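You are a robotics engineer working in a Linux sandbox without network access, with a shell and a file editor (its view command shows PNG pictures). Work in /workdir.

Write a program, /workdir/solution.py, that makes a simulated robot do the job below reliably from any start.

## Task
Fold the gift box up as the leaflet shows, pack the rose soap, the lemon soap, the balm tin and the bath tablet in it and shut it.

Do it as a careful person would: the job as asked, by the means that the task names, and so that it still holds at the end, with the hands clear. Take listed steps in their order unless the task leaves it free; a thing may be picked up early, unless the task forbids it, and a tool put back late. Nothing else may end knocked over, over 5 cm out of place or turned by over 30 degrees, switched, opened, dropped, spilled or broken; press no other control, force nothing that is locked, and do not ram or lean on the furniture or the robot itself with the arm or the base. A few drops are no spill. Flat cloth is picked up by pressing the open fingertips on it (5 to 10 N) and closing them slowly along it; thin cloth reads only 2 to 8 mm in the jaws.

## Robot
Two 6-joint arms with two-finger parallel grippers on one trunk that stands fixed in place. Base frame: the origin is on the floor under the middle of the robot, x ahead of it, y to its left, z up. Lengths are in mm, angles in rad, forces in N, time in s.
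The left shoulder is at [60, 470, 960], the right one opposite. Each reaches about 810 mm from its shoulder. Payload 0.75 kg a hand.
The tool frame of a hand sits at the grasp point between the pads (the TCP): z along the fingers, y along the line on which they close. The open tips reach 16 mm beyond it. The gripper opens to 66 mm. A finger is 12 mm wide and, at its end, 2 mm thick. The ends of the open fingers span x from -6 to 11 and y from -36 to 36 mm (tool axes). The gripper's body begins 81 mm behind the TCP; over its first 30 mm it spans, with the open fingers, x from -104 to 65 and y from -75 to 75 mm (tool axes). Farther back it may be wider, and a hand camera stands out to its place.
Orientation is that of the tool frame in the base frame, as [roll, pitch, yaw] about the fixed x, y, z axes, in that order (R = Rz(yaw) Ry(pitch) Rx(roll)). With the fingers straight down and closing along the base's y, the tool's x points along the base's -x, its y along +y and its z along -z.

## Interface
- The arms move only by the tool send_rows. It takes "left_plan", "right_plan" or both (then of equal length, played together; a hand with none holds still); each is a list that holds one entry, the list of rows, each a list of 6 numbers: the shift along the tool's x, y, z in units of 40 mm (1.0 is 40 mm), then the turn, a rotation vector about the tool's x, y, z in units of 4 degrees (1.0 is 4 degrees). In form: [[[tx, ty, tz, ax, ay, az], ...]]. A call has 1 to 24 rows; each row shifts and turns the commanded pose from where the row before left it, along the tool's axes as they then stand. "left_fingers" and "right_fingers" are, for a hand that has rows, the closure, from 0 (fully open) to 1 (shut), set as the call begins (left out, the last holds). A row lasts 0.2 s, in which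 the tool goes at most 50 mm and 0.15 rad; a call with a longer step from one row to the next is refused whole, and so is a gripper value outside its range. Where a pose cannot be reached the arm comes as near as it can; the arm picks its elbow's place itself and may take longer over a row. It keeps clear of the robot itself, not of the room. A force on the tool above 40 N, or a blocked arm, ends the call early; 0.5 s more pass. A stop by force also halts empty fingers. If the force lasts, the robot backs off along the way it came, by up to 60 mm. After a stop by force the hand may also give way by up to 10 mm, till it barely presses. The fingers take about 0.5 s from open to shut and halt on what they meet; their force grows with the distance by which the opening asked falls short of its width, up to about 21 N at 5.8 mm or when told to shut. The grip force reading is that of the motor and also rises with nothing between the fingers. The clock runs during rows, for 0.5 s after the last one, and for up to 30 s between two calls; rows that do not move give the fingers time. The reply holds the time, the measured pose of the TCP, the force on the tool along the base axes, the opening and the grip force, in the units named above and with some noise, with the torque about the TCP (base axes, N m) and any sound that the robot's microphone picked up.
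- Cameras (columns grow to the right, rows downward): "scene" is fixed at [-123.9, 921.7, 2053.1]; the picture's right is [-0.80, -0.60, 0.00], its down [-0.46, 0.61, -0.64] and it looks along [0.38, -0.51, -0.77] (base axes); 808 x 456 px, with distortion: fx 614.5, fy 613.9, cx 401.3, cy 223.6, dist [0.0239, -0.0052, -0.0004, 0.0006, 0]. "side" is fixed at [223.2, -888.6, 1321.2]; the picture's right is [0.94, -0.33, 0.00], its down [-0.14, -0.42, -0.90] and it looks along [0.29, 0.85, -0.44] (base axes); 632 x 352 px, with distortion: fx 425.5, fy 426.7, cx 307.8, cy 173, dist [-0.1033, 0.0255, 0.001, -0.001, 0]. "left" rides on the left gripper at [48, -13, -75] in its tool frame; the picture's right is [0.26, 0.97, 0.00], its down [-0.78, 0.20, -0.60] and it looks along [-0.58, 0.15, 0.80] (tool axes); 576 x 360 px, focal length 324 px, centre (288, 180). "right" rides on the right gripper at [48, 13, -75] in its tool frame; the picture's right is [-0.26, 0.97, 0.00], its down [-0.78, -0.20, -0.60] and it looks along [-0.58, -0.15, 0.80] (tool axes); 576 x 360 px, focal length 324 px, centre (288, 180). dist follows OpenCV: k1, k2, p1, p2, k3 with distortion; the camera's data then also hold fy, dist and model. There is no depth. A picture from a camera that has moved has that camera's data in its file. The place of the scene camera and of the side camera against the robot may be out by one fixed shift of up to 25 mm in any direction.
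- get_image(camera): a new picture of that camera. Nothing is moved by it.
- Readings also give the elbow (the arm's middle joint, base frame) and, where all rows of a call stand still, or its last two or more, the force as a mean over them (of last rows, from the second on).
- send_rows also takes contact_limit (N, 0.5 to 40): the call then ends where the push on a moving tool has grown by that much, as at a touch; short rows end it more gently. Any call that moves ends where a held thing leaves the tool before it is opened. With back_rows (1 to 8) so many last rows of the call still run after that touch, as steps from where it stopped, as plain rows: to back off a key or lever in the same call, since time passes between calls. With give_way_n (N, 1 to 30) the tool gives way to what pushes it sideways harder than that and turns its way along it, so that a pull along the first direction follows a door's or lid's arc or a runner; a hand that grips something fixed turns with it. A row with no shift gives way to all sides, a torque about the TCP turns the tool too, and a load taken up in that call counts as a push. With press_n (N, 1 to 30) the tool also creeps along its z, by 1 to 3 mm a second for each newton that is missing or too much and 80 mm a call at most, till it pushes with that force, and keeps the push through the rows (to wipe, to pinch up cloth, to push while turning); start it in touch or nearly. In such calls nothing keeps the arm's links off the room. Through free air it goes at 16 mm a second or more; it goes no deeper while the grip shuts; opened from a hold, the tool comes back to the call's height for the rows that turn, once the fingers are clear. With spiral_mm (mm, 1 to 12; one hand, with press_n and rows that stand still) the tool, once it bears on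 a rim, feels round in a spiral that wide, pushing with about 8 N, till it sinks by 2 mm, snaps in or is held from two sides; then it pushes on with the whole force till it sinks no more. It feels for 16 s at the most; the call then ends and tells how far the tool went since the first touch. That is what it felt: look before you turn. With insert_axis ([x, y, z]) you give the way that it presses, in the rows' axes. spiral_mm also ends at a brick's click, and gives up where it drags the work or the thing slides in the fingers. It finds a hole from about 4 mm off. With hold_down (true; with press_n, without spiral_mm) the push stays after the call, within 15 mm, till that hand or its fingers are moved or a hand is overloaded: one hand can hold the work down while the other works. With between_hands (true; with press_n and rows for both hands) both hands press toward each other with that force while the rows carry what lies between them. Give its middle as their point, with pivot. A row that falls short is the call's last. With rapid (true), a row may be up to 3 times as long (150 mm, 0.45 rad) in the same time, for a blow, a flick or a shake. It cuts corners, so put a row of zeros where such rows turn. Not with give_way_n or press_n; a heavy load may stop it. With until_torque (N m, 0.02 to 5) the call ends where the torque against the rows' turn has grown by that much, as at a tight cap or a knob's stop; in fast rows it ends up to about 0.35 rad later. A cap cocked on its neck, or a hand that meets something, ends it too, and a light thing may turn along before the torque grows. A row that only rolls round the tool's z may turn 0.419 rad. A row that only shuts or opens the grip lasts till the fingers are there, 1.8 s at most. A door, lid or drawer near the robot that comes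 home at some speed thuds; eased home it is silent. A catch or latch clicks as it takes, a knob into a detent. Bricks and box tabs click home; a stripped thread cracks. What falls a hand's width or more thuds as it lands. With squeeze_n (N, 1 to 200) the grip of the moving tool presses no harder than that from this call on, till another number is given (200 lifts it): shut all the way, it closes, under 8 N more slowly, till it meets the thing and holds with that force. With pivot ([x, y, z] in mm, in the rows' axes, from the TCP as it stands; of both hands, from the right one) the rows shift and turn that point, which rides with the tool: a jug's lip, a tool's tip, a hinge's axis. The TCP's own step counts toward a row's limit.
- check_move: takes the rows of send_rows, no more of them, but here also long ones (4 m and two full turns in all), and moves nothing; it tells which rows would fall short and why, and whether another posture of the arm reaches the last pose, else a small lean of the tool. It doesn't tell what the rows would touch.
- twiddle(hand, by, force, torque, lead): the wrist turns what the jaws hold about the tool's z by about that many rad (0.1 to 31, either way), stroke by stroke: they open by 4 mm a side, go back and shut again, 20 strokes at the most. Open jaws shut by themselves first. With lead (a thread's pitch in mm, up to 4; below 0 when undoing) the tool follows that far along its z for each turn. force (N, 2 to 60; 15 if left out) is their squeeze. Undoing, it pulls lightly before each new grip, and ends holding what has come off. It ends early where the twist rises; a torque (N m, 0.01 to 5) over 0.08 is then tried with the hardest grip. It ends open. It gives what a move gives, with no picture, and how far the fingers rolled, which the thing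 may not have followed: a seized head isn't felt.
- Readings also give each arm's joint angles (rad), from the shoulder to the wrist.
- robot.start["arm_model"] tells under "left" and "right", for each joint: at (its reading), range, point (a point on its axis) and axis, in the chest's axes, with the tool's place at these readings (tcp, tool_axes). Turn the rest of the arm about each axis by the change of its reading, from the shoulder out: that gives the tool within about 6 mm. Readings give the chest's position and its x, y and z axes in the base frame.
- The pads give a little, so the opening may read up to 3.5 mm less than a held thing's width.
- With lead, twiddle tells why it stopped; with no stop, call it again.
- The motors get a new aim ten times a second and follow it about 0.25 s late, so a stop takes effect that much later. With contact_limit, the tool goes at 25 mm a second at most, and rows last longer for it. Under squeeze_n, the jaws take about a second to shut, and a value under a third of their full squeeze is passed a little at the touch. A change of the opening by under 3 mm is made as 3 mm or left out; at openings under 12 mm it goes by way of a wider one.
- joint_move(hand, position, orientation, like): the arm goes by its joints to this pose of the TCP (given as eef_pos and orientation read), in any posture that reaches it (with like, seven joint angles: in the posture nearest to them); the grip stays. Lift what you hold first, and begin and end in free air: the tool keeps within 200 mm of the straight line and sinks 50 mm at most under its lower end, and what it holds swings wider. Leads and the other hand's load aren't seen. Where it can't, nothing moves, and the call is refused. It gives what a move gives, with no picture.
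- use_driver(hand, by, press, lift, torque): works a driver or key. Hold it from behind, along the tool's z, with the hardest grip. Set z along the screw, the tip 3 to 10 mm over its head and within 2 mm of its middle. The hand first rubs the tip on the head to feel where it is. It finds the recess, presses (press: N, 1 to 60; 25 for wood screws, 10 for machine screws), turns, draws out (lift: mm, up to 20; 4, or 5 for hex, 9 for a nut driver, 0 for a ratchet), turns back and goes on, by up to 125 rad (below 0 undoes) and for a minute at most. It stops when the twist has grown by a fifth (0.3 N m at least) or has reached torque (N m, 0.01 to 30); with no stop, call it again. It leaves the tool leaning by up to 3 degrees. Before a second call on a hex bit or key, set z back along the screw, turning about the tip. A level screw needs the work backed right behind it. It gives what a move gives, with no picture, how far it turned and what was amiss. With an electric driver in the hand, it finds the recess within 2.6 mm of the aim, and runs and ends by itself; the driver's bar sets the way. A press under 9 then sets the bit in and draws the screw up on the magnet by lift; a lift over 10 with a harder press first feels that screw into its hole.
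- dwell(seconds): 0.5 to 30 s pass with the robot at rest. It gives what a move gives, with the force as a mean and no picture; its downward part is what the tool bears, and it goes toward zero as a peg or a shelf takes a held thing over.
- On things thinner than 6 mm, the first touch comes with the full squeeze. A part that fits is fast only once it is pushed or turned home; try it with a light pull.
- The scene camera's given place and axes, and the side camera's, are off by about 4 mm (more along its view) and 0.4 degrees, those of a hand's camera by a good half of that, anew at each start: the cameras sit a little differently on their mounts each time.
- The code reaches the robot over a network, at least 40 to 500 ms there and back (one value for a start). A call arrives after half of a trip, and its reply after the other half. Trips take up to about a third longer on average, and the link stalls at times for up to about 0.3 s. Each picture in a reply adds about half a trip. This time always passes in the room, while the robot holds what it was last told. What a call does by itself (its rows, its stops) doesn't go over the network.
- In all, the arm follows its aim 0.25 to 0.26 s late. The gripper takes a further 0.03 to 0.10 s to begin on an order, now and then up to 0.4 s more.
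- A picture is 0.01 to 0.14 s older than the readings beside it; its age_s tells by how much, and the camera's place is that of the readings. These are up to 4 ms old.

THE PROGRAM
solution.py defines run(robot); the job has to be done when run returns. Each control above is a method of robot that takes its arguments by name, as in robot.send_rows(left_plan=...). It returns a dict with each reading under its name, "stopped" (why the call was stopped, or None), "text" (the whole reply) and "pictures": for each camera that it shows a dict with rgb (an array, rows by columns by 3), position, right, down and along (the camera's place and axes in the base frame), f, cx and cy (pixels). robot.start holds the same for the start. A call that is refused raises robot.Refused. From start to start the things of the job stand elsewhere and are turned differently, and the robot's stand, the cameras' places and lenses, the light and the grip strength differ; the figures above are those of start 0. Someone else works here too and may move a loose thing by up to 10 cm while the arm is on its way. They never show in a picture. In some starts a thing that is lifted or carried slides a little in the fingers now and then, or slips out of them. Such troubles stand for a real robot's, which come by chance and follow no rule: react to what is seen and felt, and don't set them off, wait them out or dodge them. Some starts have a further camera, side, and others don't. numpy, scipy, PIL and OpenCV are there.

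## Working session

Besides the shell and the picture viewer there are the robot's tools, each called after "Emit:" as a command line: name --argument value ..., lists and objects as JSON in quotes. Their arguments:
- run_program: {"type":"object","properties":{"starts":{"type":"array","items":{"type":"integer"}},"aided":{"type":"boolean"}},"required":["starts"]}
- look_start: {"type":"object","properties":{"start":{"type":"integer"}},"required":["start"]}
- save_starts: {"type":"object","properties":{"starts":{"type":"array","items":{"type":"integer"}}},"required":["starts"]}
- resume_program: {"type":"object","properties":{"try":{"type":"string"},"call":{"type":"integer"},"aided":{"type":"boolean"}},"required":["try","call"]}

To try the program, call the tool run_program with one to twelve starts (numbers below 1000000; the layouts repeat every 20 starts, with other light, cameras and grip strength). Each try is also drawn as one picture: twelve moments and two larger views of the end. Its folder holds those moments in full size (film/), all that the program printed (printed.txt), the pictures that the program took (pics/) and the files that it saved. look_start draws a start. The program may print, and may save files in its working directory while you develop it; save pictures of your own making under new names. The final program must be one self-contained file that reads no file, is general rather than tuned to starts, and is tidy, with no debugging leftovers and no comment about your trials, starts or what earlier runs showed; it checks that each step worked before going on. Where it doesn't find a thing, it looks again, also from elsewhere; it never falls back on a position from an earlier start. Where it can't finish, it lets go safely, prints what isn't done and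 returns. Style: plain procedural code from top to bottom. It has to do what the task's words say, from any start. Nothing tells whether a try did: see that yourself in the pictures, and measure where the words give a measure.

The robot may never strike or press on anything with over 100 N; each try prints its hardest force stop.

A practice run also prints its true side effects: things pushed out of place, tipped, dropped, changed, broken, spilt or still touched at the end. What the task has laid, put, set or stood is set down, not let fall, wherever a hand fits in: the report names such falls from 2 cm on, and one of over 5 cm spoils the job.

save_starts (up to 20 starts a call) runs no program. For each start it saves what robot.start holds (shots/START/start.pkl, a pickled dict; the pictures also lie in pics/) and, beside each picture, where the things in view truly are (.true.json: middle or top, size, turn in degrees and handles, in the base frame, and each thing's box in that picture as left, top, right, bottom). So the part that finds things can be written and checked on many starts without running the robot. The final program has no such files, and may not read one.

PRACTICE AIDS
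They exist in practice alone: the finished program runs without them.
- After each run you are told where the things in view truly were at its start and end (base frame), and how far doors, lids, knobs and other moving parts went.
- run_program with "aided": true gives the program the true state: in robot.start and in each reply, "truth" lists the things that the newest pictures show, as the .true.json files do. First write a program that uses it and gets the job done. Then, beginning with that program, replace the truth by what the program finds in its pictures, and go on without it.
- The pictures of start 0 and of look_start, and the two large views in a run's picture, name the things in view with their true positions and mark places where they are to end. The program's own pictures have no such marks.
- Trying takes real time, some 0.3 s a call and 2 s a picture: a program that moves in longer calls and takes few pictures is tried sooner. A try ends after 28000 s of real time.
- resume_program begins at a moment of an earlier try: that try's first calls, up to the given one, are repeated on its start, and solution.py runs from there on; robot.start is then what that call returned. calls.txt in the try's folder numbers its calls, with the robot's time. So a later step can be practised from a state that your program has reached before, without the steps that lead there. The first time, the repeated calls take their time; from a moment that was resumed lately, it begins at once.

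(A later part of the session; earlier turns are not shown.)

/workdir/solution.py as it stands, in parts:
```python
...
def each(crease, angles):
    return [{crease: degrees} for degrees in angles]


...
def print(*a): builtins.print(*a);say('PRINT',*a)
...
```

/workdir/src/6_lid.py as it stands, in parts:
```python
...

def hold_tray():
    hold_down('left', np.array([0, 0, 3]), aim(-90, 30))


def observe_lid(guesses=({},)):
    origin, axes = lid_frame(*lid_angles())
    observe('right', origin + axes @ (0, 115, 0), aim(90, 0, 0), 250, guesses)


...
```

View /workdir/runs/112_start56/film.png

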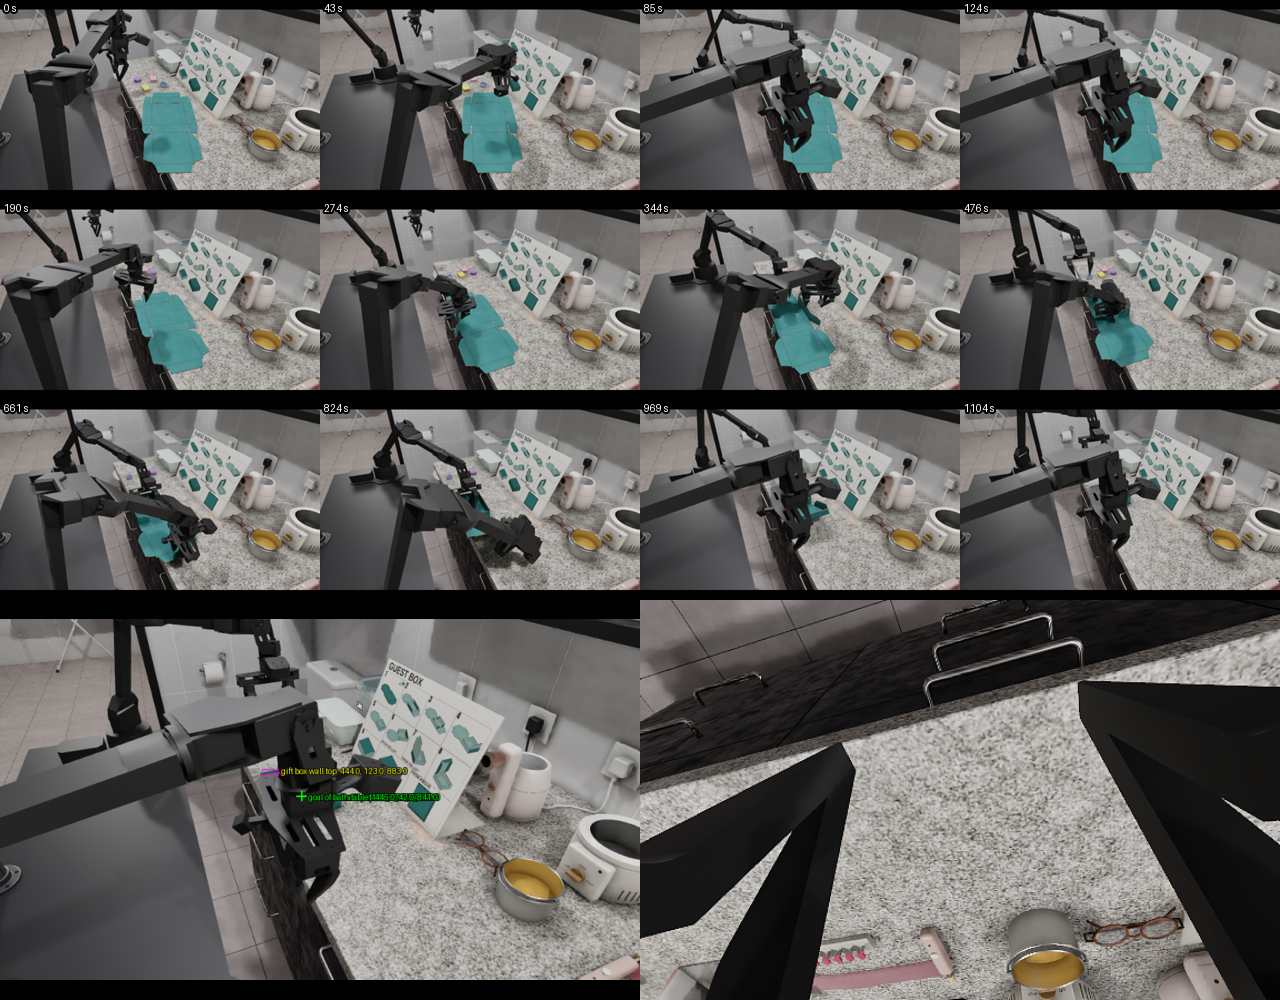

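```bash
cd /workdir && cat src/2_vision.py
```

```text
# ---------------------------------------------------------------- the card

HALF_CARD = 1.5


def mirrored(points):
    return points + [(-x, y) for x, y in reversed(points)]


def blank_panels():
    """Each panel of the flat blank: its parent, a point and the axis of its crease, and its outline."""
    panels = {
        'base': (None, None, None, mirrored([(76.5, -81.5), (76.5, 81.5)])),
        'front': ('base', (0, 81.5), (1, 0), mirrored([(76.5, 81.5), (76.5, 124.6)])),
        'top': ('front', (0, 124.6), (1, 0), mirrored([(73.5, 124.6), (73.5, 131.2)])),
        'inner': ('top', (0, 131.2), (1, 0),
                  mirrored([(73.5, 131.2), (70.5, 171.5), (60, 171.5), (58, 174.3), (27, 174.3), (25, 171.5)])),
        'back': ('base', (0, -81.5), (-1, 0), mirrored([(76.5, -124.7), (76.5, -81.5)])),
        'lid': ('back', (0, -124.7), (-1, 0), mirrored([(72, -278), (72, -124.7)])),
        'flap': ('lid', (0, -278), (-1, 0), mirrored([(55, -312), (66, -278)])),
    }
    for name, s in (('far', 1), ('near', -1)):
        for part, parent, point, axis, outline in (
                ('', 'base', (s * 76.5, 0), (0, -s), [(76.5, -78.3), (119.5, -78.3), (119.5, 78.3), (76.5, 78.3)]),
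                (' front ear', name, (0, 78.3), (1, 0), [(79.5, 78.3), (118, 78.3), (118, 115), (106.5, 133.5), (79.5, 133.5)]),
                (' back ear', name, (0, -78.3), (-1, 0), [(79.5, -129), (106.5, -129), (118, -110), (118, -78.3), (79.5, -78.3)]),
                (' wing', 'lid', (s * 72, 0), (0, -s),
                 [(72, -271), (106.5, -258), (106.5, -170), (99, -154), (90.5, -141), (82, -134), (72, -131)])):
            panels[name + part] = (parent, point, axis, [(s * x, y) for x, y in outline][::s])
    return panels


PANELS = blank_panels()
CREASES = list(PANELS)[1:]
OUTLINES = [np.array(panel[3], float) for panel in PANELS.values()]
SLOTS = [np.array([(s * 24, 72.5), (s * 24, 77.5), (s * 61, 77.5), (s * 61, 72.5)][::s]) for s in (1, -1)]


def panel_map():
    labels = np.full((2200, 1200), -1, np.int16)
    for label, outline in [*enumerate(OUTLINES), *((-1, slot) for slot in SLOTS)]:
        cv2.fillPoly(labels, [np.round((outline + (150, 340)) * 64).astype(np.int32)], label, shift=4)
    return labels


PANEL_MAP = panel_map()


def panel_at(x, y):
    return PANEL_MAP[np.clip(np.round((y + 340) * 4), 0, 2199).astype(int), np.clip(np.round((x + 150) * 4), 0, 1199).astype(int)]


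def outline_samples():
    """Points along every panel's rim: panel, place, outward normal, and whether the rim is cut or creased there."""
    rows = []
    for label, outline in [*enumerate(OUTLINES), *((0, slot) for slot in SLOTS)]:
        for a, b in zip(outline, np.roll(outline, -1, 0)):
            length = np.linalg.norm(b - a)
            normal = np.array([b[1] - a[1], a[0] - b[0]]) / length
            for along in np.arange(2.5, length - 1.5, 3):
                p = a + (b - a) * along / length
                rows.append([label, *p, 0, *normal, 0, panel_at(*(p + normal)) < 0])
    rows = np.array(rows)
    return rows[:, 0].astype(int), rows[:, 1:4], rows[:, 4:7], rows[:, 7] > 0


RIM_PANEL, RIM_POINT, RIM_NORMAL, RIM_CUT = outline_samples()


def panel_frames(state):
    """The rotations and shifts that take each panel from the flat blank to its place."""
    x, y, z, yaw = state[PART['box']]
    frames = {'base': (turn(Z, yaw), np.array([x, y, z + HALF_CARD]))}
    for name, angle in zip(CREASES, state[PART['creases']]):
        parent, point, axis, _ = PANELS[name]
        (R, t), bend, point = frames[parent], turn(np.array([*axis, 0]), angle), np.array([*point, 0])
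        frames[name] = (R @ bend, t + R @ (point - bend @ point))
    return np.array([f[0] for f in frames.values()]), np.array([f[1] for f in frames.values()])


def first_hit(Rs, ts, eye, points):
    """Where the rays from eye through the points first meet card, as a share of the way (inf if nowhere)."""
    nearest = np.full(len(points), np.inf)
    for label, (R, t) in enumerate(zip(Rs, ts)):
        start, way = (eye - t) @ R, (points - eye) @ R
        share = (np.sign(start[2]) * HALF_CARD - start[2]) / np.where(np.abs(way[:, 2]) < 1e-9, 1e-9, way[:, 2])
        hit = (share > 0) & (panel_at(start[0] + share * way[:, 0], start[1] + share * way[:, 1]) == label)
        nearest = np.where(hit, np.minimum(nearest, share), nearest)
    return nearest


# ---------------------------------------------------------------- the filter

# An arm's part: six joint offsets, the shoulder's shift, the camera's shift and turn on its mount.
# 'sway' is what the joints are off by in one picture only.
PART = dict(left=slice(0, 15), right=slice(15, 30), scene=slice(30, 36), sway=slice(36, 42), box=slice(42, 46), creases=slice(46, 60))
ARM_SPREAD = [0.012, 0.008, 0.006, 0.04, 0.03, 0.04] + [4] * 3 + [3] * 3 + [0.003] * 3
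SPREAD = np.array(ARM_SPREAD * 2 + [15] * 3 + [0.008] * 3 + [0.001] * 6 + [50, 50, 15, 10] + [0.5] * 14)
COUNTER_HEIGHT = 840
# Fingertip outlines in the left hand's pictures (px from the front corner), and that corner in the tool's frame.
FINGER_OUTLINE = {-1: np.array([(-31, 3), (0, 0), (-2, 32), (-13, 52)]), 1: np.array([(32, 17.5), (0, 0), (-13.5, 25.5), (-9, 48.5)])}
FINGER_CORNER = np.array([5.4, 35.9, 24.2])


def index(crease):
    return PART['creases'].start + CREASES.index(crease)


def angle(crease):
    return world.state[index(crease)]


def stands(crease, least):
    """Whether the last picture showed this panel folded that far."""
    return angle(crease) > least and world.panel_hits[crease] > 5


def expect(angles, spread=8):
    """Notes that creases should now stand at about these angles."""
    for crease, degrees in angles.items():
        i = index(crease)
        world.state[i], world.cov[i], world.cov[:, i] = degrees, 0, 0
        world.cov[i, i] = spread ** 2


def unsettle(shift=3, yaw=2, creases=2):
    """Notes that the box has been touched."""
    noise = np.zeros(len(SPREAD))
    noise[PART['box']] = shift, shift, 0.2, yaw
    noise[PART['creases']] = np.where(world.state[PART['creases']] > 8, creases, creases / 2)
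    world.cov += np.diag(noise ** 2)


def take_picture(name):
    picture = world.robot.get_image(camera=name)['pictures'][name]
    rgb = cv2.GaussianBlur(np.asarray(picture['rgb'], np.float32), (0, 0), 0.7)
    red, green, blue = cv2.split(rgb)
    shot = SimpleNamespace(name=name, rgb=rgb, light=green, place=np.array(picture['position'], float), axes=picture_axes(picture),
                           teal=(green + blue) / 2 - red - 1.5 * np.maximum(np.abs(green - blue) - 0.15 * green, 0),
                           focal=np.array([picture['f'], picture.get('fy', picture['f'])]), dist=picture.get('dist', [0] * 5),
                           centre=np.array([picture['cx'], picture['cy']]) - 0.5, size=np.array(green.shape[::-1]))
    shot.tan = (red - blue) / (green + 20)
    shot.card = np.where((shot.teal > 0.2 * (green + 8)) & (green > 25), 1, np.where(rgb.min(2) > 90, -1, 0)).astype(np.float32)
    if name in HANDS:
        arm = world.arms[name]
        R = shot.axes @ arm.camera_axes.T
        shot.q = inverse(arm, shot.place - R @ arm.camera_place, R)[0]
    return shot


def camera_pose(shot, state):
    error = state[PART[shot.name]]
    if shot.name == 'scene':
        return shot.place + error[:3], rot(error[3:]) @ shot.axes
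    arm, (p, R) = world.arms[shot.name], true_pose(shot.name, shot.q, state)
    return p + R @ (arm.camera_place + error[9:12]), R @ rot(error[12:]) @ arm.camera_axes


def project(shot, camera, points):
    local = (points - camera[0]) @ camera[1]
    x, y = np.moveaxis(local[..., :2] / np.maximum(local[..., 2:], 5), -1, 0)
    k1, k2, p1, p2, k3 = shot.dist
    r = np.minimum(x * x + y * y, 1.5)
    scale = 1 + k1 * r + k2 * r ** 2 + k3 * r ** 3
    return np.stack([x * scale + 2 * p1 * x * y + p2 * (r + 2 * x * x),
                     y * scale + 2 * p2 * x * y + p1 * (r + 2 * y * y)], -1) * shot.focal + shot.centre


def sample(image, pixels):
    """The image at these pixels, zero outside it."""
    return cv2.remap(image, pixels.astype(np.float32), None, cv2.INTER_LINEAR)


def visible_rim(shot, state):
    """The rim points that should show: panel, place on the blank, pixel, outward normal there, and kind.

    The kind is 0 for a plain outline, 1 where the cut shows beside the face, and 2 where only the cut shows.
    """
    (Rs, ts), camera = panel_frames(state), camera_pose(shot, state)
    R, t, eye = Rs[RIM_PANEL], ts[RIM_PANEL], camera[0]
    out = np.einsum('nij,nj->ni', R, RIM_NORMAL)
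    view = eye - np.einsum('nij,nj->ni', R, RIM_POINT) - t
    distance = np.linalg.norm(view, axis=1)
    facing = np.sum(view * R[:, :, 2], 1) / distance
    edge_on = np.abs(facing) < 0.14
    flat = RIM_POINT + np.outer(np.sign(facing) * ~edge_on, HALF_CARD * Z)
    points = np.einsum('nij,nj->ni', R, flat) + t
    pixels = project(shot, camera, points)
    along = project(shot, camera, points + np.cross(R[:, :, 2], out)) - pixels
    normal = along[:, ::-1] * (1, -1) / (np.linalg.norm(along, axis=1)[:, None] + 1e-9)
    gain = np.sum((project(shot, camera, points + out) - pixels) * normal, 1)
    beside = np.clip(2 / (np.abs(gain) + 1e-6), 0.8, 8)[:, None] * out
    cut = RIM_CUT & (np.sum(view * out, 1) * 2 * HALF_CARD * shot.focal[0] / distance ** 2 > 1.5)
    behind, clear = first_hit(Rs, ts, eye, points + beside), 1 - 1.5 / distance
    shown = (pixels > 5).all(1) & (pixels < shot.size - 6).all(1) & ((points - eye) @ camera[1][:, 2] > 30) & (behind > clear)
    shown &= np.where(edge_on, cut, (first_hit(Rs, ts, eye, points - beside) > clear) & (np.isinf(behind) | cut))
    return RIM_PANEL[shown], flat[shown], pixels[shown], (normal * np.sign(gain)[:, None])[shown], (cut * (1 + edge_on))[shown]


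def match_rim(shot, pixels, normal, kind, reach):
    """How far along each normal the teal ends or the cut's tan band lies, and whether it does."""
    offsets = np.arange(-reach - 5, reach + 5.01, 0.5)
    path = pixels[:, None] + offsets[:, None] * normal[:, None]
    teal, light, tan, offsets = sample(shot.teal, path), sample(shot.light, path), sample(shot.tan, path), offsets[10:-10]

    def off(profile, half_pixels):
        return profile[:, 10 + half_pixels:10 + half_pixels + len(offsets)]

    inside, level = (off(teal, -6) + off(teal, -3)) / 2, (off(light, -6) + off(light, -3)) / 2 + 8
    good = (inside > 0.2 * level) & (off(teal, 3) < 0.55 * inside) & (level > 28)
    good &= np.where(kind[:, None] > 0, off(light, 3) > 0.2 * level, off(light, 6) > 0.5 * level)
    band = np.minimum(off(tan, -1), off(tan, 1)) - np.maximum(np.maximum(off(tan, -10), off(tan, 10)), 0)
    score = np.where(kind[:, None] == 2, band * (off(light, 0) > 35), good * (off(teal, -2) - off(teal, 2)) / level).clip(0)
    best = np.argmax(score * (1 - 0.5 * (offsets / (reach + 1)) ** 2), 1)
    near = np.clip(best[:, None] + np.arange(-2, 3), 0, len(offsets) - 1)
    weight = np.take_along_axis(score, near, 1) ** 2 + 1e-9
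    return np.sum(weight * offsets[near], 1) / weight.sum(1), score.max(1) > 0.07


def jacobian(function, state, parts):
    value = function(state)
    J = np.zeros((len(value), len(state)))
    for i in np.concatenate([np.arange(len(state))[PART[part]] for part in parts]):
        nudged = state.copy()
        nudged[i] += 1e-3 * SPREAD[i]
        J[:, i] = (function(nudged) - value) / (1e-3 * SPREAD[i])
    return value, J


def silhouette(shot, state):
    (Rs, ts), camera = panel_frames(state), camera_pose(shot, state)
    mask = np.zeros(shot.light.shape, np.uint8)
    for outline, R, t in zip(OUTLINES, Rs, ts):
        cv2.fillPoly(mask, [np.round(project(shot, camera, outline @ R[:, :2].T + t)).astype(np.int32)], 1)
    return mask


def fit(shot, prior, cov, reach, state=None):
    """Pulls the model onto the card's edges in a picture, from reach pixels away."""
    state, prior_weight = (prior if state is None else state).copy(), np.linalg.inv(cov)
    result = SimpleNamespace(hits=0, share=0, misfit=1, score=-np.inf)
    for reach in [*np.geomspace(reach, 3, 2 + int(2.2 * np.log(reach / 3))).round(), 3]:
        panel, flat, pixels, normal, kind = visible_rim(shot, state)
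        if len(panel) < 10:
            return result
        offset, found = match_rim(shot, pixels, normal, kind, reach)
        goal = pixels + offset[:, None] * normal

        def misses(state):
            Rs, ts = panel_frames(state)
            points = np.einsum('nij,nj->ni', Rs[panel], flat) + ts[panel]
            return np.sum((project(shot, camera_pose(shot, state), points) - goal) * normal, 1)

        miss, J = jacobian(misses, state, (shot.name, 'sway', 'box', 'creases'))
        scale, change = max(0.8, reach / 5), np.zeros(len(state))
        for _ in range(5):
            weight = found / (scale ** 2 + (miss + J @ change) ** 2) / 6
            information = J.T @ (weight[:, None] * J) + prior_weight
            change = -np.linalg.solve(information, J.T @ (weight * miss) + prior_weight @ (state - prior))
        state += change
    hit = found & (np.abs(miss + J @ change) < 1.5)
    drawn = silhouette(shot, state)
    missing = np.sum(cv2.erode(drawn, np.ones((7, 7))) * (shot.card < 0))
    outside = 1 - cv2.dilate(drawn, np.ones((7, 7)))
    border = outside * cv2.dilate(drawn, np.ones((21, 21)))
    extra, spill = np.sum(outside * (shot.card > 0)), np.sum(border * (shot.card > 0)) / max(np.sum(border * (shot.card != 0)), 1)
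    unhidden = np.sum(sample(shot.rgb.max(2), pixels[None] - 3 * normal)[0] > 30).clip(1)
    belied = np.sum(~hit & (np.abs(sample(shot.card, pixels[None] - 3 * normal) + sample(shot.card, pixels[None] + 4 * normal))[0] > 1.5))
    return SimpleNamespace(state=state, cov=np.linalg.inv(information), hits=hit.sum(), share=hit.sum() / unhidden,
                           misfit=max(missing / max(drawn.sum(), 1), spill), score=hit.sum() - belied / 2 - (missing + extra) / 60,
                           panel_hits=dict(zip(PANELS, np.bincount(panel[hit], minlength=len(PANELS)))))


def counter_grid(middle, reach, cell):
    """Points on the counter's plane round a place: rows along x, columns along y."""
    steps = np.arange(-reach, reach + 1, cell)
    return middle + np.stack(np.meshgrid(steps, steps, [0], indexing='ij'), -1)[:, :, 0]


def search(shot, state, reach, yaws):
    """The box's place at which its shadow on the counter best covers the teal in a picture."""
    camera, cell = camera_pose(shot, state), 4
    middle = state[PART['box']][:3]
    seen = sample(shot.card, project(shot, camera, counter_grid(middle, reach + 400, cell)))
    best = (-np.inf, state)
    for yaw in yaws:
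        turned = state.copy()
        turned[PART['box']] += 0, 0, 0, yaw
        mask = np.zeros((201, 201), np.float32)
        for outline, R, t in zip(OUTLINES, *panel_frames(turned)):
            rays = outline @ R[:, :2].T + t - camera[0]
            shadow = camera[0] + rays * ((middle[2] - camera[0][2]) / np.minimum(rays[:, 2:], -20))
            cv2.fillPoly(mask, [np.round((shadow - middle)[:, 1::-1] / cell + 100).astype(np.int32)], 1)
        _, score, _, (column, row) = cv2.minMaxLoc(cv2.matchTemplate(seen, mask, cv2.TM_CCORR))
        turned[PART['box']] += row * cell - reach, column * cell - reach, 0, 0
        best = max(best, (score, turned), key=lambda entry: entry[0])
    return best[1]


def forget_sway():
    """Makes room for one picture's own error."""
    sway = PART['sway']
    world.state[sway], world.cov[sway], world.cov[:, sway] = 0, 0, 0
    world.cov[sway, sway] = np.diag(SPREAD[sway] ** 2)


def trusted(result):
    return result.hits > 30 and result.share > min(0.33 + result.misfit, 0.6)


def look(name, guesses=({},), reach=16):
    """Takes a picture and learns from it, trying each guess at the creases. Returns None if the card is not made out."""
    shot, priors = take_picture(name), []
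    expect(world.locked, 1)
    for guess in guesses:
        priors.append(world.state.copy())
        priors[-1][[index(crease) for crease in guess]] = list(guess.values())
    result = max((fit(shot, prior, world.cov, reach) for prior in priors), key=lambda result: result.score)
    if not trusted(result) or result.misfit > 0.14:
        cov = world.cov.copy()
        cov[PART['box'], PART['box']] += np.diag([50, 50, 0, 15]) ** 2
        again = max((fit(shot, prior, cov, 25, search(shot, prior, 140 if name in HANDS else 320, range(-40, 41, 4))) for prior in priors),
                    key=lambda result: result.score)
        result = again if again.score > result.score + 15 else result
    if not trusted(result):
        return None
    world.state, world.cov, world.panel_hits = result.state, result.cov, result.panel_hits
    shot.camera, shot.misfit = camera_pose(shot, world.state), result.misfit
    forget_sway()
    return shot


def calibrate_mount(hand, shots):
    """Learns how the camera sits on the hand from where the open fingertips show."""
    arm = world.arms[hand]
    light = np.minimum(np.max([shot.light for shot in shots], 0), 130)
    shifts = np.mgrid[-26:26:0.5, -26:26:0.5].reshape(2, -1).T

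    def corners(state):
        error = state[PART[hand]]
        camera = arm.camera_place + error[9:12], rot(error[12:]) @ arm.camera_axes
        return project(shots[0], camera, FINGER_CORNER * [(1, -1, 1), (1, 1, 1)]).ravel()

    expected, J = jacobian(corners, world.state, [hand])
    offsets = []
    for finger, corner in zip((-1, 1), expected.reshape(2, 2)):
        outline, score = corner + FINGER_OUTLINE[finger * SIDE[hand]] * (SIDE[hand], 1), 0
        for a, b in zip(outline, outline[1:]):
            normal = finger * np.array([a[1] - b[1], b[0] - a[0]]) / np.linalg.norm(b - a)
            path = shifts[:, None] + a + np.linspace(0.1, 0.9, 10)[:, None] * (b - a)
            score = score + np.sum(sample(light, path + 1.2 * normal) - sample(light, path - 1.2 * normal), 1)
        offsets.extend(shifts[np.argmax(score)])
    spread = J @ world.cov @ J.T + 0.8 ** 2 * np.eye(4)
    if offsets @ np.linalg.solve(spread, offsets) < 30:
        gain = world.cov @ J.T @ np.linalg.inv(spread)
        world.state, world.cov = world.state + gain @ offsets, world.cov - gain @ J @ world.cov
```

```bash
cd /workdir && cat src/5_fold.py
```

```text
# ---------------------------------------------------------------- holding and shifting the box

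def placed(panel, angles=None):
    """The rotation and shift that take a panel from the flat blank to its place in the box's frame, with some creases set anew."""
    state = world.state.copy()
    state[PART['box']] = 0
    for crease, degrees in (angles or {}).items():
        state[index(crease)] = degrees
    Rs, ts = panel_frames(state)
    return Rs[list(PANELS).index(panel)], ts[list(PANELS).index(panel)]


def low_corner(R):
    """From the middle of a fingertip's end to its lowest corner."""
    return R[:, 0] * np.interp(R[2, 0], (-0.05, 0.05), (11, -6))


def settle(hand):
    """Takes the place where the hand has got to as the place where it should be."""
    world.arms[hand].q = inverse(world.arms[hand], *read_pose(world.reply, hand))[0]


def hold_down(hand, place, R, force=22, width=50):
    """Presses the fingertips on the card, unless they already press."""
    if presses(hand):
        return
    make_way_for(hand)
    place = place - low_corner(R)
    travel(hand, at(place + 20 * Z, R), 100, width=width)
    move(hand, [at(place + 2 * Z, R), at(place - Z, R), at(place, R, -force * Z)], step=6)
    unsettle(4, 2)


def hold_base(hand):
    if hand == 'left':
        hold_down(hand, np.array([0, 23, 3]), aim(-90, 42))
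    else:
        hold_down(hand, np.array([0, -36, 3]), aim(90, 40), width=0)


def let_go(hand):
    if presses(hand):
        settle(hand)
        move(hand, [here(hand), here(hand, 8 * Z), here(hand, 70 * Z)], step=12)
        unsettle(5, 2)


def braced(hand, force, weight=22):
    """The stop at which the hand that holds the box down also meets a sideways force."""
    return [here(hand, force=-0.6 * force * (1, 1, 0) - weight * Z)]


def box_is_at(goal, slack):
    x, y, _, yaw = world.state[PART['box']]
    return np.all(np.abs(np.subtract((x, y), goal)) < slack) and abs(yaw) < np.max(slack) / 3


def riding(hand, pose):
    """Where a hand that presses on the box will be once the box has slid to a pose (x, y, z, yaw)."""
    (p, R, _), start = here(hand), world.state[PART['box']]
    return turn(Z, pose[3] - start[3]) @ (p - start[:3]) + pose[:3], R


def drag_blank(goal):
    """Slides the flat blank square onto a place under both hands' pressed fingertips, as far at a time as they reach."""
    for _ in range(6):
        if box_is_at(goal, (np.interp(world.edge, (215, 245), (8, 14)), 15)):
            return
        for hand, place in (('left', np.array([0, 150, 3])), ('right', np.array([0, -200, 3]))):
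            tools = [aim(heading_to(hand, place), tilt) for tilt in range(15, 46, 5)]
            hold_down(hand, place, next((R for R in tools if reachable(hand, at(place, R), 0.15)), tools[-1]), 9)
        start, *poses = np.linspace(world.state[PART['box']], np.r_[on_counter(*goal), 0], 16)
        poses = [start] + [pose for pose in poses if all(reachable(hand, riding(hand, pose), 0.08) for hand in HANDS)]
        paths = {}
        for hand in HANDS:
            way = riding(hand, poses[-1])[0] - here(hand)[0]
            pull = 6 * way / max(np.linalg.norm(way), 5)
            paths[hand] = [(*riding(hand, pose), pull - 9 * Z) for pose in poses] + [(*riding(hand, poses[-1]), -9 * Z)]
        move('right', paths['right'], brace=paths['left'])
        world.state[PART['box']] = poses[-1]
        for hand in HANDS:
            let_go(hand)
        unsettle(15, 4)
        observe('right', (-20, 0, 0), aim(heading_to('right', NONE), 10), 280)
    if not box_is_at(goal, 30):
        raise Failed('the flat box would not slide')


def take_wall():
    """Pinches the front wall once it is locked, else the near side. Returns the hand and its place and orientation."""
    if world.locked:
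        hand, place, R = 'left', np.array([0, 78.3, 22]), aim(-90, 8, -90)
    else:
        axes, shift = placed('near')
        hand, place, R = 'right', axes @ (-98, -35, 0) + shift, ear_pose(-1)
    make_way_for(hand)
    travel(hand, at(place - 45 * R[:, 2], R), 100, width=44)
    move(hand, [at(place, R)], step=15)
    if grip(hand, 0) < 0.8:
        raise Failed('the wall was missed')
    return hand, place, R


def leave_wall(hand, place, R):
    grip(hand, 44, 2)
    move(hand, [at(place - 60 * R[:, 2], R)])
    unsettle(8, 5)


def carry(goal, slack):
    """Slides the box square onto a place by one of its walls."""
    for _ in range(4):
        if box_is_at(goal, slack):
            return
        for hand in HANDS:
            let_go(hand)
        hand, place, R = take_wall()
        world.state[PART['box']] = *on_counter(*goal), 0
        move(hand, [at(place, R)], step=12, rest=1)
        leave_wall(hand, place, R)
        observe(hand, place * (0.5, 0.5, 0), R)
    if not box_is_at(goal, 2 * slack):
        raise Failed('the box would not be moved')


def tilt_tray(panel, press, degrees):
    """Starts a crease from its long end: the left hand holds the flat panel down and the right tilts the rest up."""
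    for hand in HANDS:
        let_go(hand)
    observe('right', (-30, -10, 0), ear_pose(-1))
    _, place, R = take_wall()
    move('right', [at(place, R, -2 * Z)])
    hold_down('left', np.array([*press, 3]), aim(-90, 42), 20, 14)
    point, axis = np.r_[PANELS[panel][1], HALF_CARD], np.r_[PANELS[panel][2], 0]

    def stop(degrees, lift=0):
        tilt = turn(axis, -degrees)
        return at(point + tilt @ (place - point), turn(axis, -degrees / 2) @ R, lift * tilt[:, 2])

    rest = 0.55 * (degrees - 10)
    move('right', [stop(a, 2.5) for a in np.linspace(0, degrees, 8)[1:]] + [stop(degrees, 2.5)] * 2 + [stop(degrees - 10), stop(rest)], step=15)
    let_go('left')
    move('right', [stop(0)], step=10, rest=1)
    leave_wall('right', place, R)
    expect({panel: rest}, 5)


def observe(hand, target, R, distance=220, guesses=({},)):
    """Looks at the box with a hand's camera; if it is not made out, with the scene camera and then from farther off."""
    target, before = np.array(target, float), box_frame()[1]
    shot = view(hand, target, R, distance, guesses=guesses)
    if not shot or shot.misfit > 0.25:
        overview(guesses)
        shot = view(hand, target * 0.5, R, distance + 80, guesses=guesses)
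    if not shot:
        raise Failed('the box was lost from sight')
    if presses(OTHER[hand]) and np.linalg.norm(box_frame()[1] - before) > 30:
        raise Failed('the box has moved')
    return shot


def each(crease, angles):
    return [{crease: degrees} for degrees in angles]


# ---------------------------------------------------------------- sides and ears

def side_pose(s):
    """The right hand's pose for the near (-1) or the far (1) side: leaning back, its pads along the crease."""
    R = turn(X, 20) @ aim(90 + 90 * s, 6 if s > 0 else 28, 90 * s)
    return R @ turn(Z, 10 * s * np.sign(R[2, 0] * R[0, 1]))


def bend_side(name, s):
    """Gets a pad under a side's edge and pushes the side right over, so that it springs back to about upright."""
    R, start, length, radius, end = side_pose(s), angle(name), 43, 30, 163
    finger, slope = np.sign(R[0, 1] * s), np.degrees(np.arctan2(-R[2, 2], -s * R[0, 2]))
    overlap = min(length - radius, length * unit(start)[1] - 1) if s > 0 else length - radius

    def arc(degrees, effort=1):
        cos, sin = unit(degrees)
        along, normal = np.array([s * cos, 0, sin]), np.array([-s * sin, 0, cos])
        back = np.insert(unit(max(degrees, slope)), 1, 0) * (s, 1, 1)
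        p = length * along - np.interp(degrees, (45, 80), (overlap, length - radius)) * back
        force = normal * np.interp(degrees, (0, 17, 35, 130, end), (0, 5, 3, 4.5, 20)) - along * np.interp(degrees, (20, 60), (5, 0))
        return at((76.5 * s, -62, 1.5 - low_corner(R)[2]) + p - 1.5 * normal, R, effort * force)

    p, tool, _ = arc(start)
    p = p + box_frame()[0] @ (8 * s * X)
    travel('right', (p - 30 * tool[:, 2], tool, NONE), 80, finger, 50)
    move('right', [(p, tool, NONE)] + [arc(a) for a in np.r_[start:140:9, 140:end:4, end]], finger, step=6, rest=5)
    move('right', [arc(150, 0.3), arc(130, 0.5), arc(110, 0.2), arc(90, 0), arc(70, 0), at((110 * s, -62, 75), R)], finger, step=10)
    unsettle()
    expect({name: 85, name + ' front ear': -33, name + ' back ear': -33}, 10)


def fold_side(name, s):
    """The near side is begun where it overhangs the counter, the far side by tilting the blank."""
    for attempt in range(7):
        flat, angles = angle(name) < 12, (0, 20, 50, 82)
        if flat and s < 0:
            drag_blank((max(world.edge + 85, 306), max(-100, -100 + 0.9 * (world.edge - 335))))
        elif flat:
            tilt_tray(name, (93, 55), 44)
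            angles = angles[1:]
        hold_down('left', np.array([-15 * s, 23, 3]), aim(-90, 42))
        observe('right', (85 * s, -25, 15), side_pose(s), guesses=each(name, angles))
        if stands(name, 79 - 1.5 * attempt):
            let_go('left')
            return
        if flat or angle(name) >= 12:
            bend_side(name, s)
    raise Failed(f'the {name} side would not stand')


def ear_pose(end):
    return turn(X, -22 * end) @ aim(0, 0, 90 * end)


def bend_ear(hand, s, end, narrowest):
    """Swings an ear in round its upright crease and pinches it back toward its side."""
    R = ear_pose(end)
    inner = np.sign(-s * R[0, 1])

    def stop(inward, outward, up=0, lean=0):
        return at((s * (76.5 - inward), end * (78.3 + outward), 10 + up), turn(s * Y, lean) @ R)

    travel(hand, stop(-44, 38, 50, 10), 90, -inner, 54)
    move(hand, [stop(*p, 0, 10) for p in ((-44, 28), (-22, 32), (0, 38), (20, 34), (34, 18), (38, 0))], -inner, step=10)
    move(hand, [stop(34, 18, 0, 10), stop(20, 40, 15, 10), stop(15, 50, 45, 5), stop(-40, 52, 45)], -inner, step=15)
    move(hand, [stop(*p) for p in ((12, 42), (28, 28), (37, 10), (36, -4), (34, -12))], inner, step=8)
    for p, width, rest in (((-3, -16), 42, 0), ((-2, -28), 28, 0), ((-2, -32), narrowest, 1), ((-2, -28), 28, 0), ((-6, -16), 46, 0)):
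        move(hand, [stop(*p)], -inner, width, step=5, rest=rest)
    move(hand, [stop(-10, -10), stop(-10, 16), stop(-10, 30, 55)], -inner, step=10)
    unsettle()


def fold_ears(hand, end):
    """Folds in both back ears (end -1) or both front ears (end 1)."""
    hold_base(OTHER[hand])
    for side, s in (('near', -1), ('far', 1)):
        name = side + (' front ear' if end > 0 else ' back ear')
        for attempt in range(4):
            observe(hand, (50 * s, 80 * end, 25), ear_pose(end), guesses=each(name, (-33, 0, 30, 60, 85)))
            if stands(name, 76 - 3 * attempt):
                break
            bend_ear(hand, s, end, 12)
            expect({name: 85}, 10)
        else:
            raise Failed(f'the {name} would not stay in')


# ---------------------------------------------------------------- the front wall

FRONT, LOCKED, SPRUNG = ('front', 'top', 'inner'), (89, 84, 95), (46, 60, 50)


def front_stop(y, z, tilt, force=(0, 0)):
    """A stop of the left hand over the box's middle line; its finger -1 is the one toward the back."""
    return at((0, y, z), aim(-90, tilt, -90), np.array([0, *force]))


def front_fold():
    return angle('top') + angle('inner')


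def on_inner(front, fold, off=1.5, along=31):
    """A point (y, z) on the inner wall's outer face."""
    return ((81.5, 1.5) + 43.1 * unit(front) + 6.6 * unit(front + min(0.85 * fold, 90))
            + along * unit(front + fold) + off * unit(front + fold - 90))


def raise_front():
    """Pushes the front wall up against the ears, then overbends the top crease by pressing close beside it."""
    def stop(centre, radius, degrees, push):
        return front_stop(*(centre + radius * unit(degrees) + 3.5 * unit(degrees - 90)), 35, push * unit(degrees + 90))

    def beside_top(front, degrees, push):
        return stop((81.5, 1.5) + 43.1 * unit(front), np.interp(degrees, (100, 170), (17, 14)), degrees, push)

    travel('left', front_stop(200, 45, 35), 80, width=0)
    move('left', [front_stop(188, 4, 35), front_stop(166, 6, 35), front_stop(158, 18, 35, (-2, 2))]
         + [stop((81.5, 1.5), radius, a, 2.5) for a, radius in ((30, 76), (45, 70), (60, 65), (75, 62), (88, 60))], step=8)
    for way, push in ((((91, 105, 9), (91, 125, 11), (91, 145, 13)), 9), (((91, 165, 15), (88, 178, 17), (75, 176, 18)), 2),
                      (((62, 169, 18), (52, 163, 18)), 6), (((42, 157, 18),), 6), (((32, 151, 17),), 6)):
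        move('left', [beside_top(*a) for a in way], step=3, rest=1, brace=braced('right', -push * Y))
        if felt_tip('left')[2] < 33:
            break
    move('left', [beside_top(40, 120, 0), front_stop(135, 82, 35)], step=8, brace=braced('right', NONE))
    unsettle()
    expect({'front': 40, 'top': 62}, 8)


def roll_front():
    """Rolls the inner wall over the ears with one finger while the other backs the wall, and pinches its tabs home."""
    front, fold, clicks = angle('front'), front_fold(), world.clicks

    def stop(front, fold, tilt, push, off=1.5, along=31):
        return front_stop(*on_inner(front, fold, off, along), tilt, push * unit(front + fold + 90) * (fold <= 92, 1))

    p, R, _ = stop(front, fold, 30, 0, 16, 20)
    travel('left', (p + 40 * Z, R, NONE), 110, -1, 50)
    move('left', [(p, R, NONE)] + [stop(front + share * (87 - front), fold + share * max(70 - fold, 0), 30, 3 * share, 1.5, along)
                                   for share, along in ((0, 20), (0.35, 19), (0.7, 22), (1, 28))], -1, step=8)
    move('left', [stop(89, max(fold, 75), 28, 5), stop(90, max(fold, 92), 20, 6)], -1, 43, step=5, rest=1)
    if felt_tip('left', -1)[2] > on_inner(90, max(fold, 92))[1] + 4:  # the finger has slipped over the edge
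        move('left', [front_stop(60, 90, 20)], -1, step=8)
        unsettle()
        expect(dict(front=35, top=65), 10)
        return
    for fold, tilt in ((110, 8), (125, 0), (140, 0), (155, 0), (168, 0), (180, 0)):
        y, z = on_inner(90, fold)
        move('left', [front_stop(y, z, tilt, (0, -12))], -1, (84 - y) / unit(tilt)[0], step=4)
    move('left', [front_stop(78, 13, 0)], 0, 0, step=4, rest=2)
    for _ in range(3):
        if world.clicks >= clicks + 2:
            break
        grip('left', 18)
        move('left', [front_stop(78.3, 28, 0)], step=8)
        grip('left', 0, 5, squeeze_n=9)
        move('left', [front_stop(78.3, 28, 0, (0, -20)), front_stop(78.3, 12, 0, (0, -22))], step=4)
        grip('left', 0, squeeze_n=200)
        move('left', [front_stop(78.3, 12, 0)])
    grip('left', 30)
    move('left', [front_stop(78.3, 80, 0)])
    unsettle()
    expect(dict(zip(FRONT, LOCKED if world.clicks > clicks else SPRUNG)), 6)


def fold_front():
    guesses = [dict(zip(FRONT, angles)) for angles in ((0, 0, 0), (14, 0, 0), (46, 5, 0), (46, 32, 2), (40, 62, 2), SPRUNG, LOCKED)]
    for attempt in range(7):
        if angle('front') < 7:
            tilt_tray('front', (0, 101), 35)
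        hold_base('right')
        observe('left', (-15, 90, 20), turn(Y, -15) @ aim(-90, 20, -90), 290, guesses)
        if world.clicks and angle('front') > 80 and front_fold() > 160:
            world.locked = dict(zip(FRONT, LOCKED)) | dict.fromkeys(('near', 'far', 'near front ear', 'far front ear'), 89)
            let_go('right')
            return
        if angle('front') > 25 and front_fold() > 52 - 5 * attempt:
            roll_front()
        elif angle('front') >= 7:
            raise_front()
    raise Failed('the front wall would not lock')
```

```bash
cd /workdir && cat dev/b.sh dev/s.sh && cat src/*.py > solution.py && python3 - <<'E'
import ast,re,collections
src=open('solution.py').read()
t=ast.parse(src)
names=collections.Counter(n.id for n in ast.walk(t) if isinstance(n,ast.Name) and isinstance(n.ctx,ast.Load))
for n in t.body:
    if isinstance(n,ast.FunctionDef) and not names[n.name]: print('unused fn',n.name)
    if isinstance(n,ast.Assign):
        for x in ast.walk(n.targets[0]):
            if isinstance(x,ast.Name) and isinstance(x.ctx,ast.Store) and not names[x.id]: print('unused const',x.id)
for f in ast.walk(t):
    if isinstance(f,ast.FunctionDef):
        st={n.id for n in ast.walk(f) if isinstance(n,ast.Name) and isinstance(n.ctx,ast.Store)}|{a.arg for a in f.args.args}
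        ld={n.id for n in ast.walk(f) if isinstance(n,ast.Name) and isinstance(n.ctx,ast.Load)}
        u=st-ld-{'_'}
        if u: print(f.name,u)
print(max(map(len,src.splitlines())), len(src.splitlines()))
print(re.findall(r'.*(?:say\(|truth|print\(|open\(|pickle).*',src))
E
ls shots | head -30; ls shots/0 shots/0/pics 2>/dev/null; ls v
```

```text
#!/bin/sh
# usage: b.sh [ck.pkl] < test code
cd /workdir
cat src/*.py dev/dbg.py > solution.py
python3 -c "
import sys,zlib,base64
print('CK=%r'%(base64.b64encode(zlib.compress(open(sys.argv[1],'rb').read())) if len(sys.argv)>1 else None))" $1 >> solution.py
cat >> solution.py
python3 -m py_compile solution.py
#!/bin/sh
# summary of the last N runs
cd /workdir; for d in $(ls -d runs/* | tail -${1:-1}); do echo "$d: $(cat $d/sum.txt | tr '\n' ' ')"; done
unused fn run
fold_back {'attempt'}
fold_flap {'attempt'}
144 1631
["            print(f'Stopped, since {trouble}. Not done:', ', '.join(name for name, *_ in STEPS[number:]))", "    print('The box is folded, packed and shut.')"]
0
1
10
11
12
13
14
15
16
17
18
19
2
3
4
5
6
7
8
9
shots/0:
pics
start.pkl

shots/0/pics:
000_left.json
000_left.png
000_left.true.json
000_right.json
000_right.png
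000_right.true.json
000_scene.json
000_scene.png
000_scene.true.json
000_side.json
000_side.png
000_side.true.json
a.png
blank.png
sc0.png
sc12.png
sc16.png
sc4.png
sc8.png
```

```bash
cd /workdir && python3 - <<'E'
p='src/6_lid.py';s=open(p).read()
s=s.replace("""    hold_tray()
    for attempt in range(6):
        observe_lid([{'back'""","""    hold_tray()
    for _ in range(6):
        observe_lid([{'back'""")
s=s.replace("""    for attempt in range(4):
        observe_lid(each('flap'""","""    for _ in range(4):
        observe_lid(each('flap'""")
open(p,'w').write(s)
E
cat src/*.py > solution.py && python3 -m py_compile solution.py && grep -n "^# -----" solution.py && sed -n '/^def reachable/,/^HALF_CARD/p' solution.py
```

```text
26:# ---------------------------------------------------------------- geometry
49:# ---------------------------------------------------------------- the arms
280:# ---------------------------------------------------------------- the card
371:# ---------------------------------------------------------------- the filter
638:# ---------------------------------------------------------------- getting about and looking round
745:# ---------------------------------------------------------------- the toiletries and the counter
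940:# ---------------------------------------------------------------- holding and shifting the box
1105:# ---------------------------------------------------------------- sides and ears
1192:# ---------------------------------------------------------------- the front wall
1287:# ---------------------------------------------------------------- the lid
1459:# ---------------------------------------------------------------- shutting
1534:# ---------------------------------------------------------------- the job
def reachable(hand, stop, room=0.03):
    return motor_angles(hand, stop[0] - TIP * stop[1][:, 2], stop[1])[1] > room


# ---------------------------------------------------------------- the card

HALF_CARD = 1.5
```

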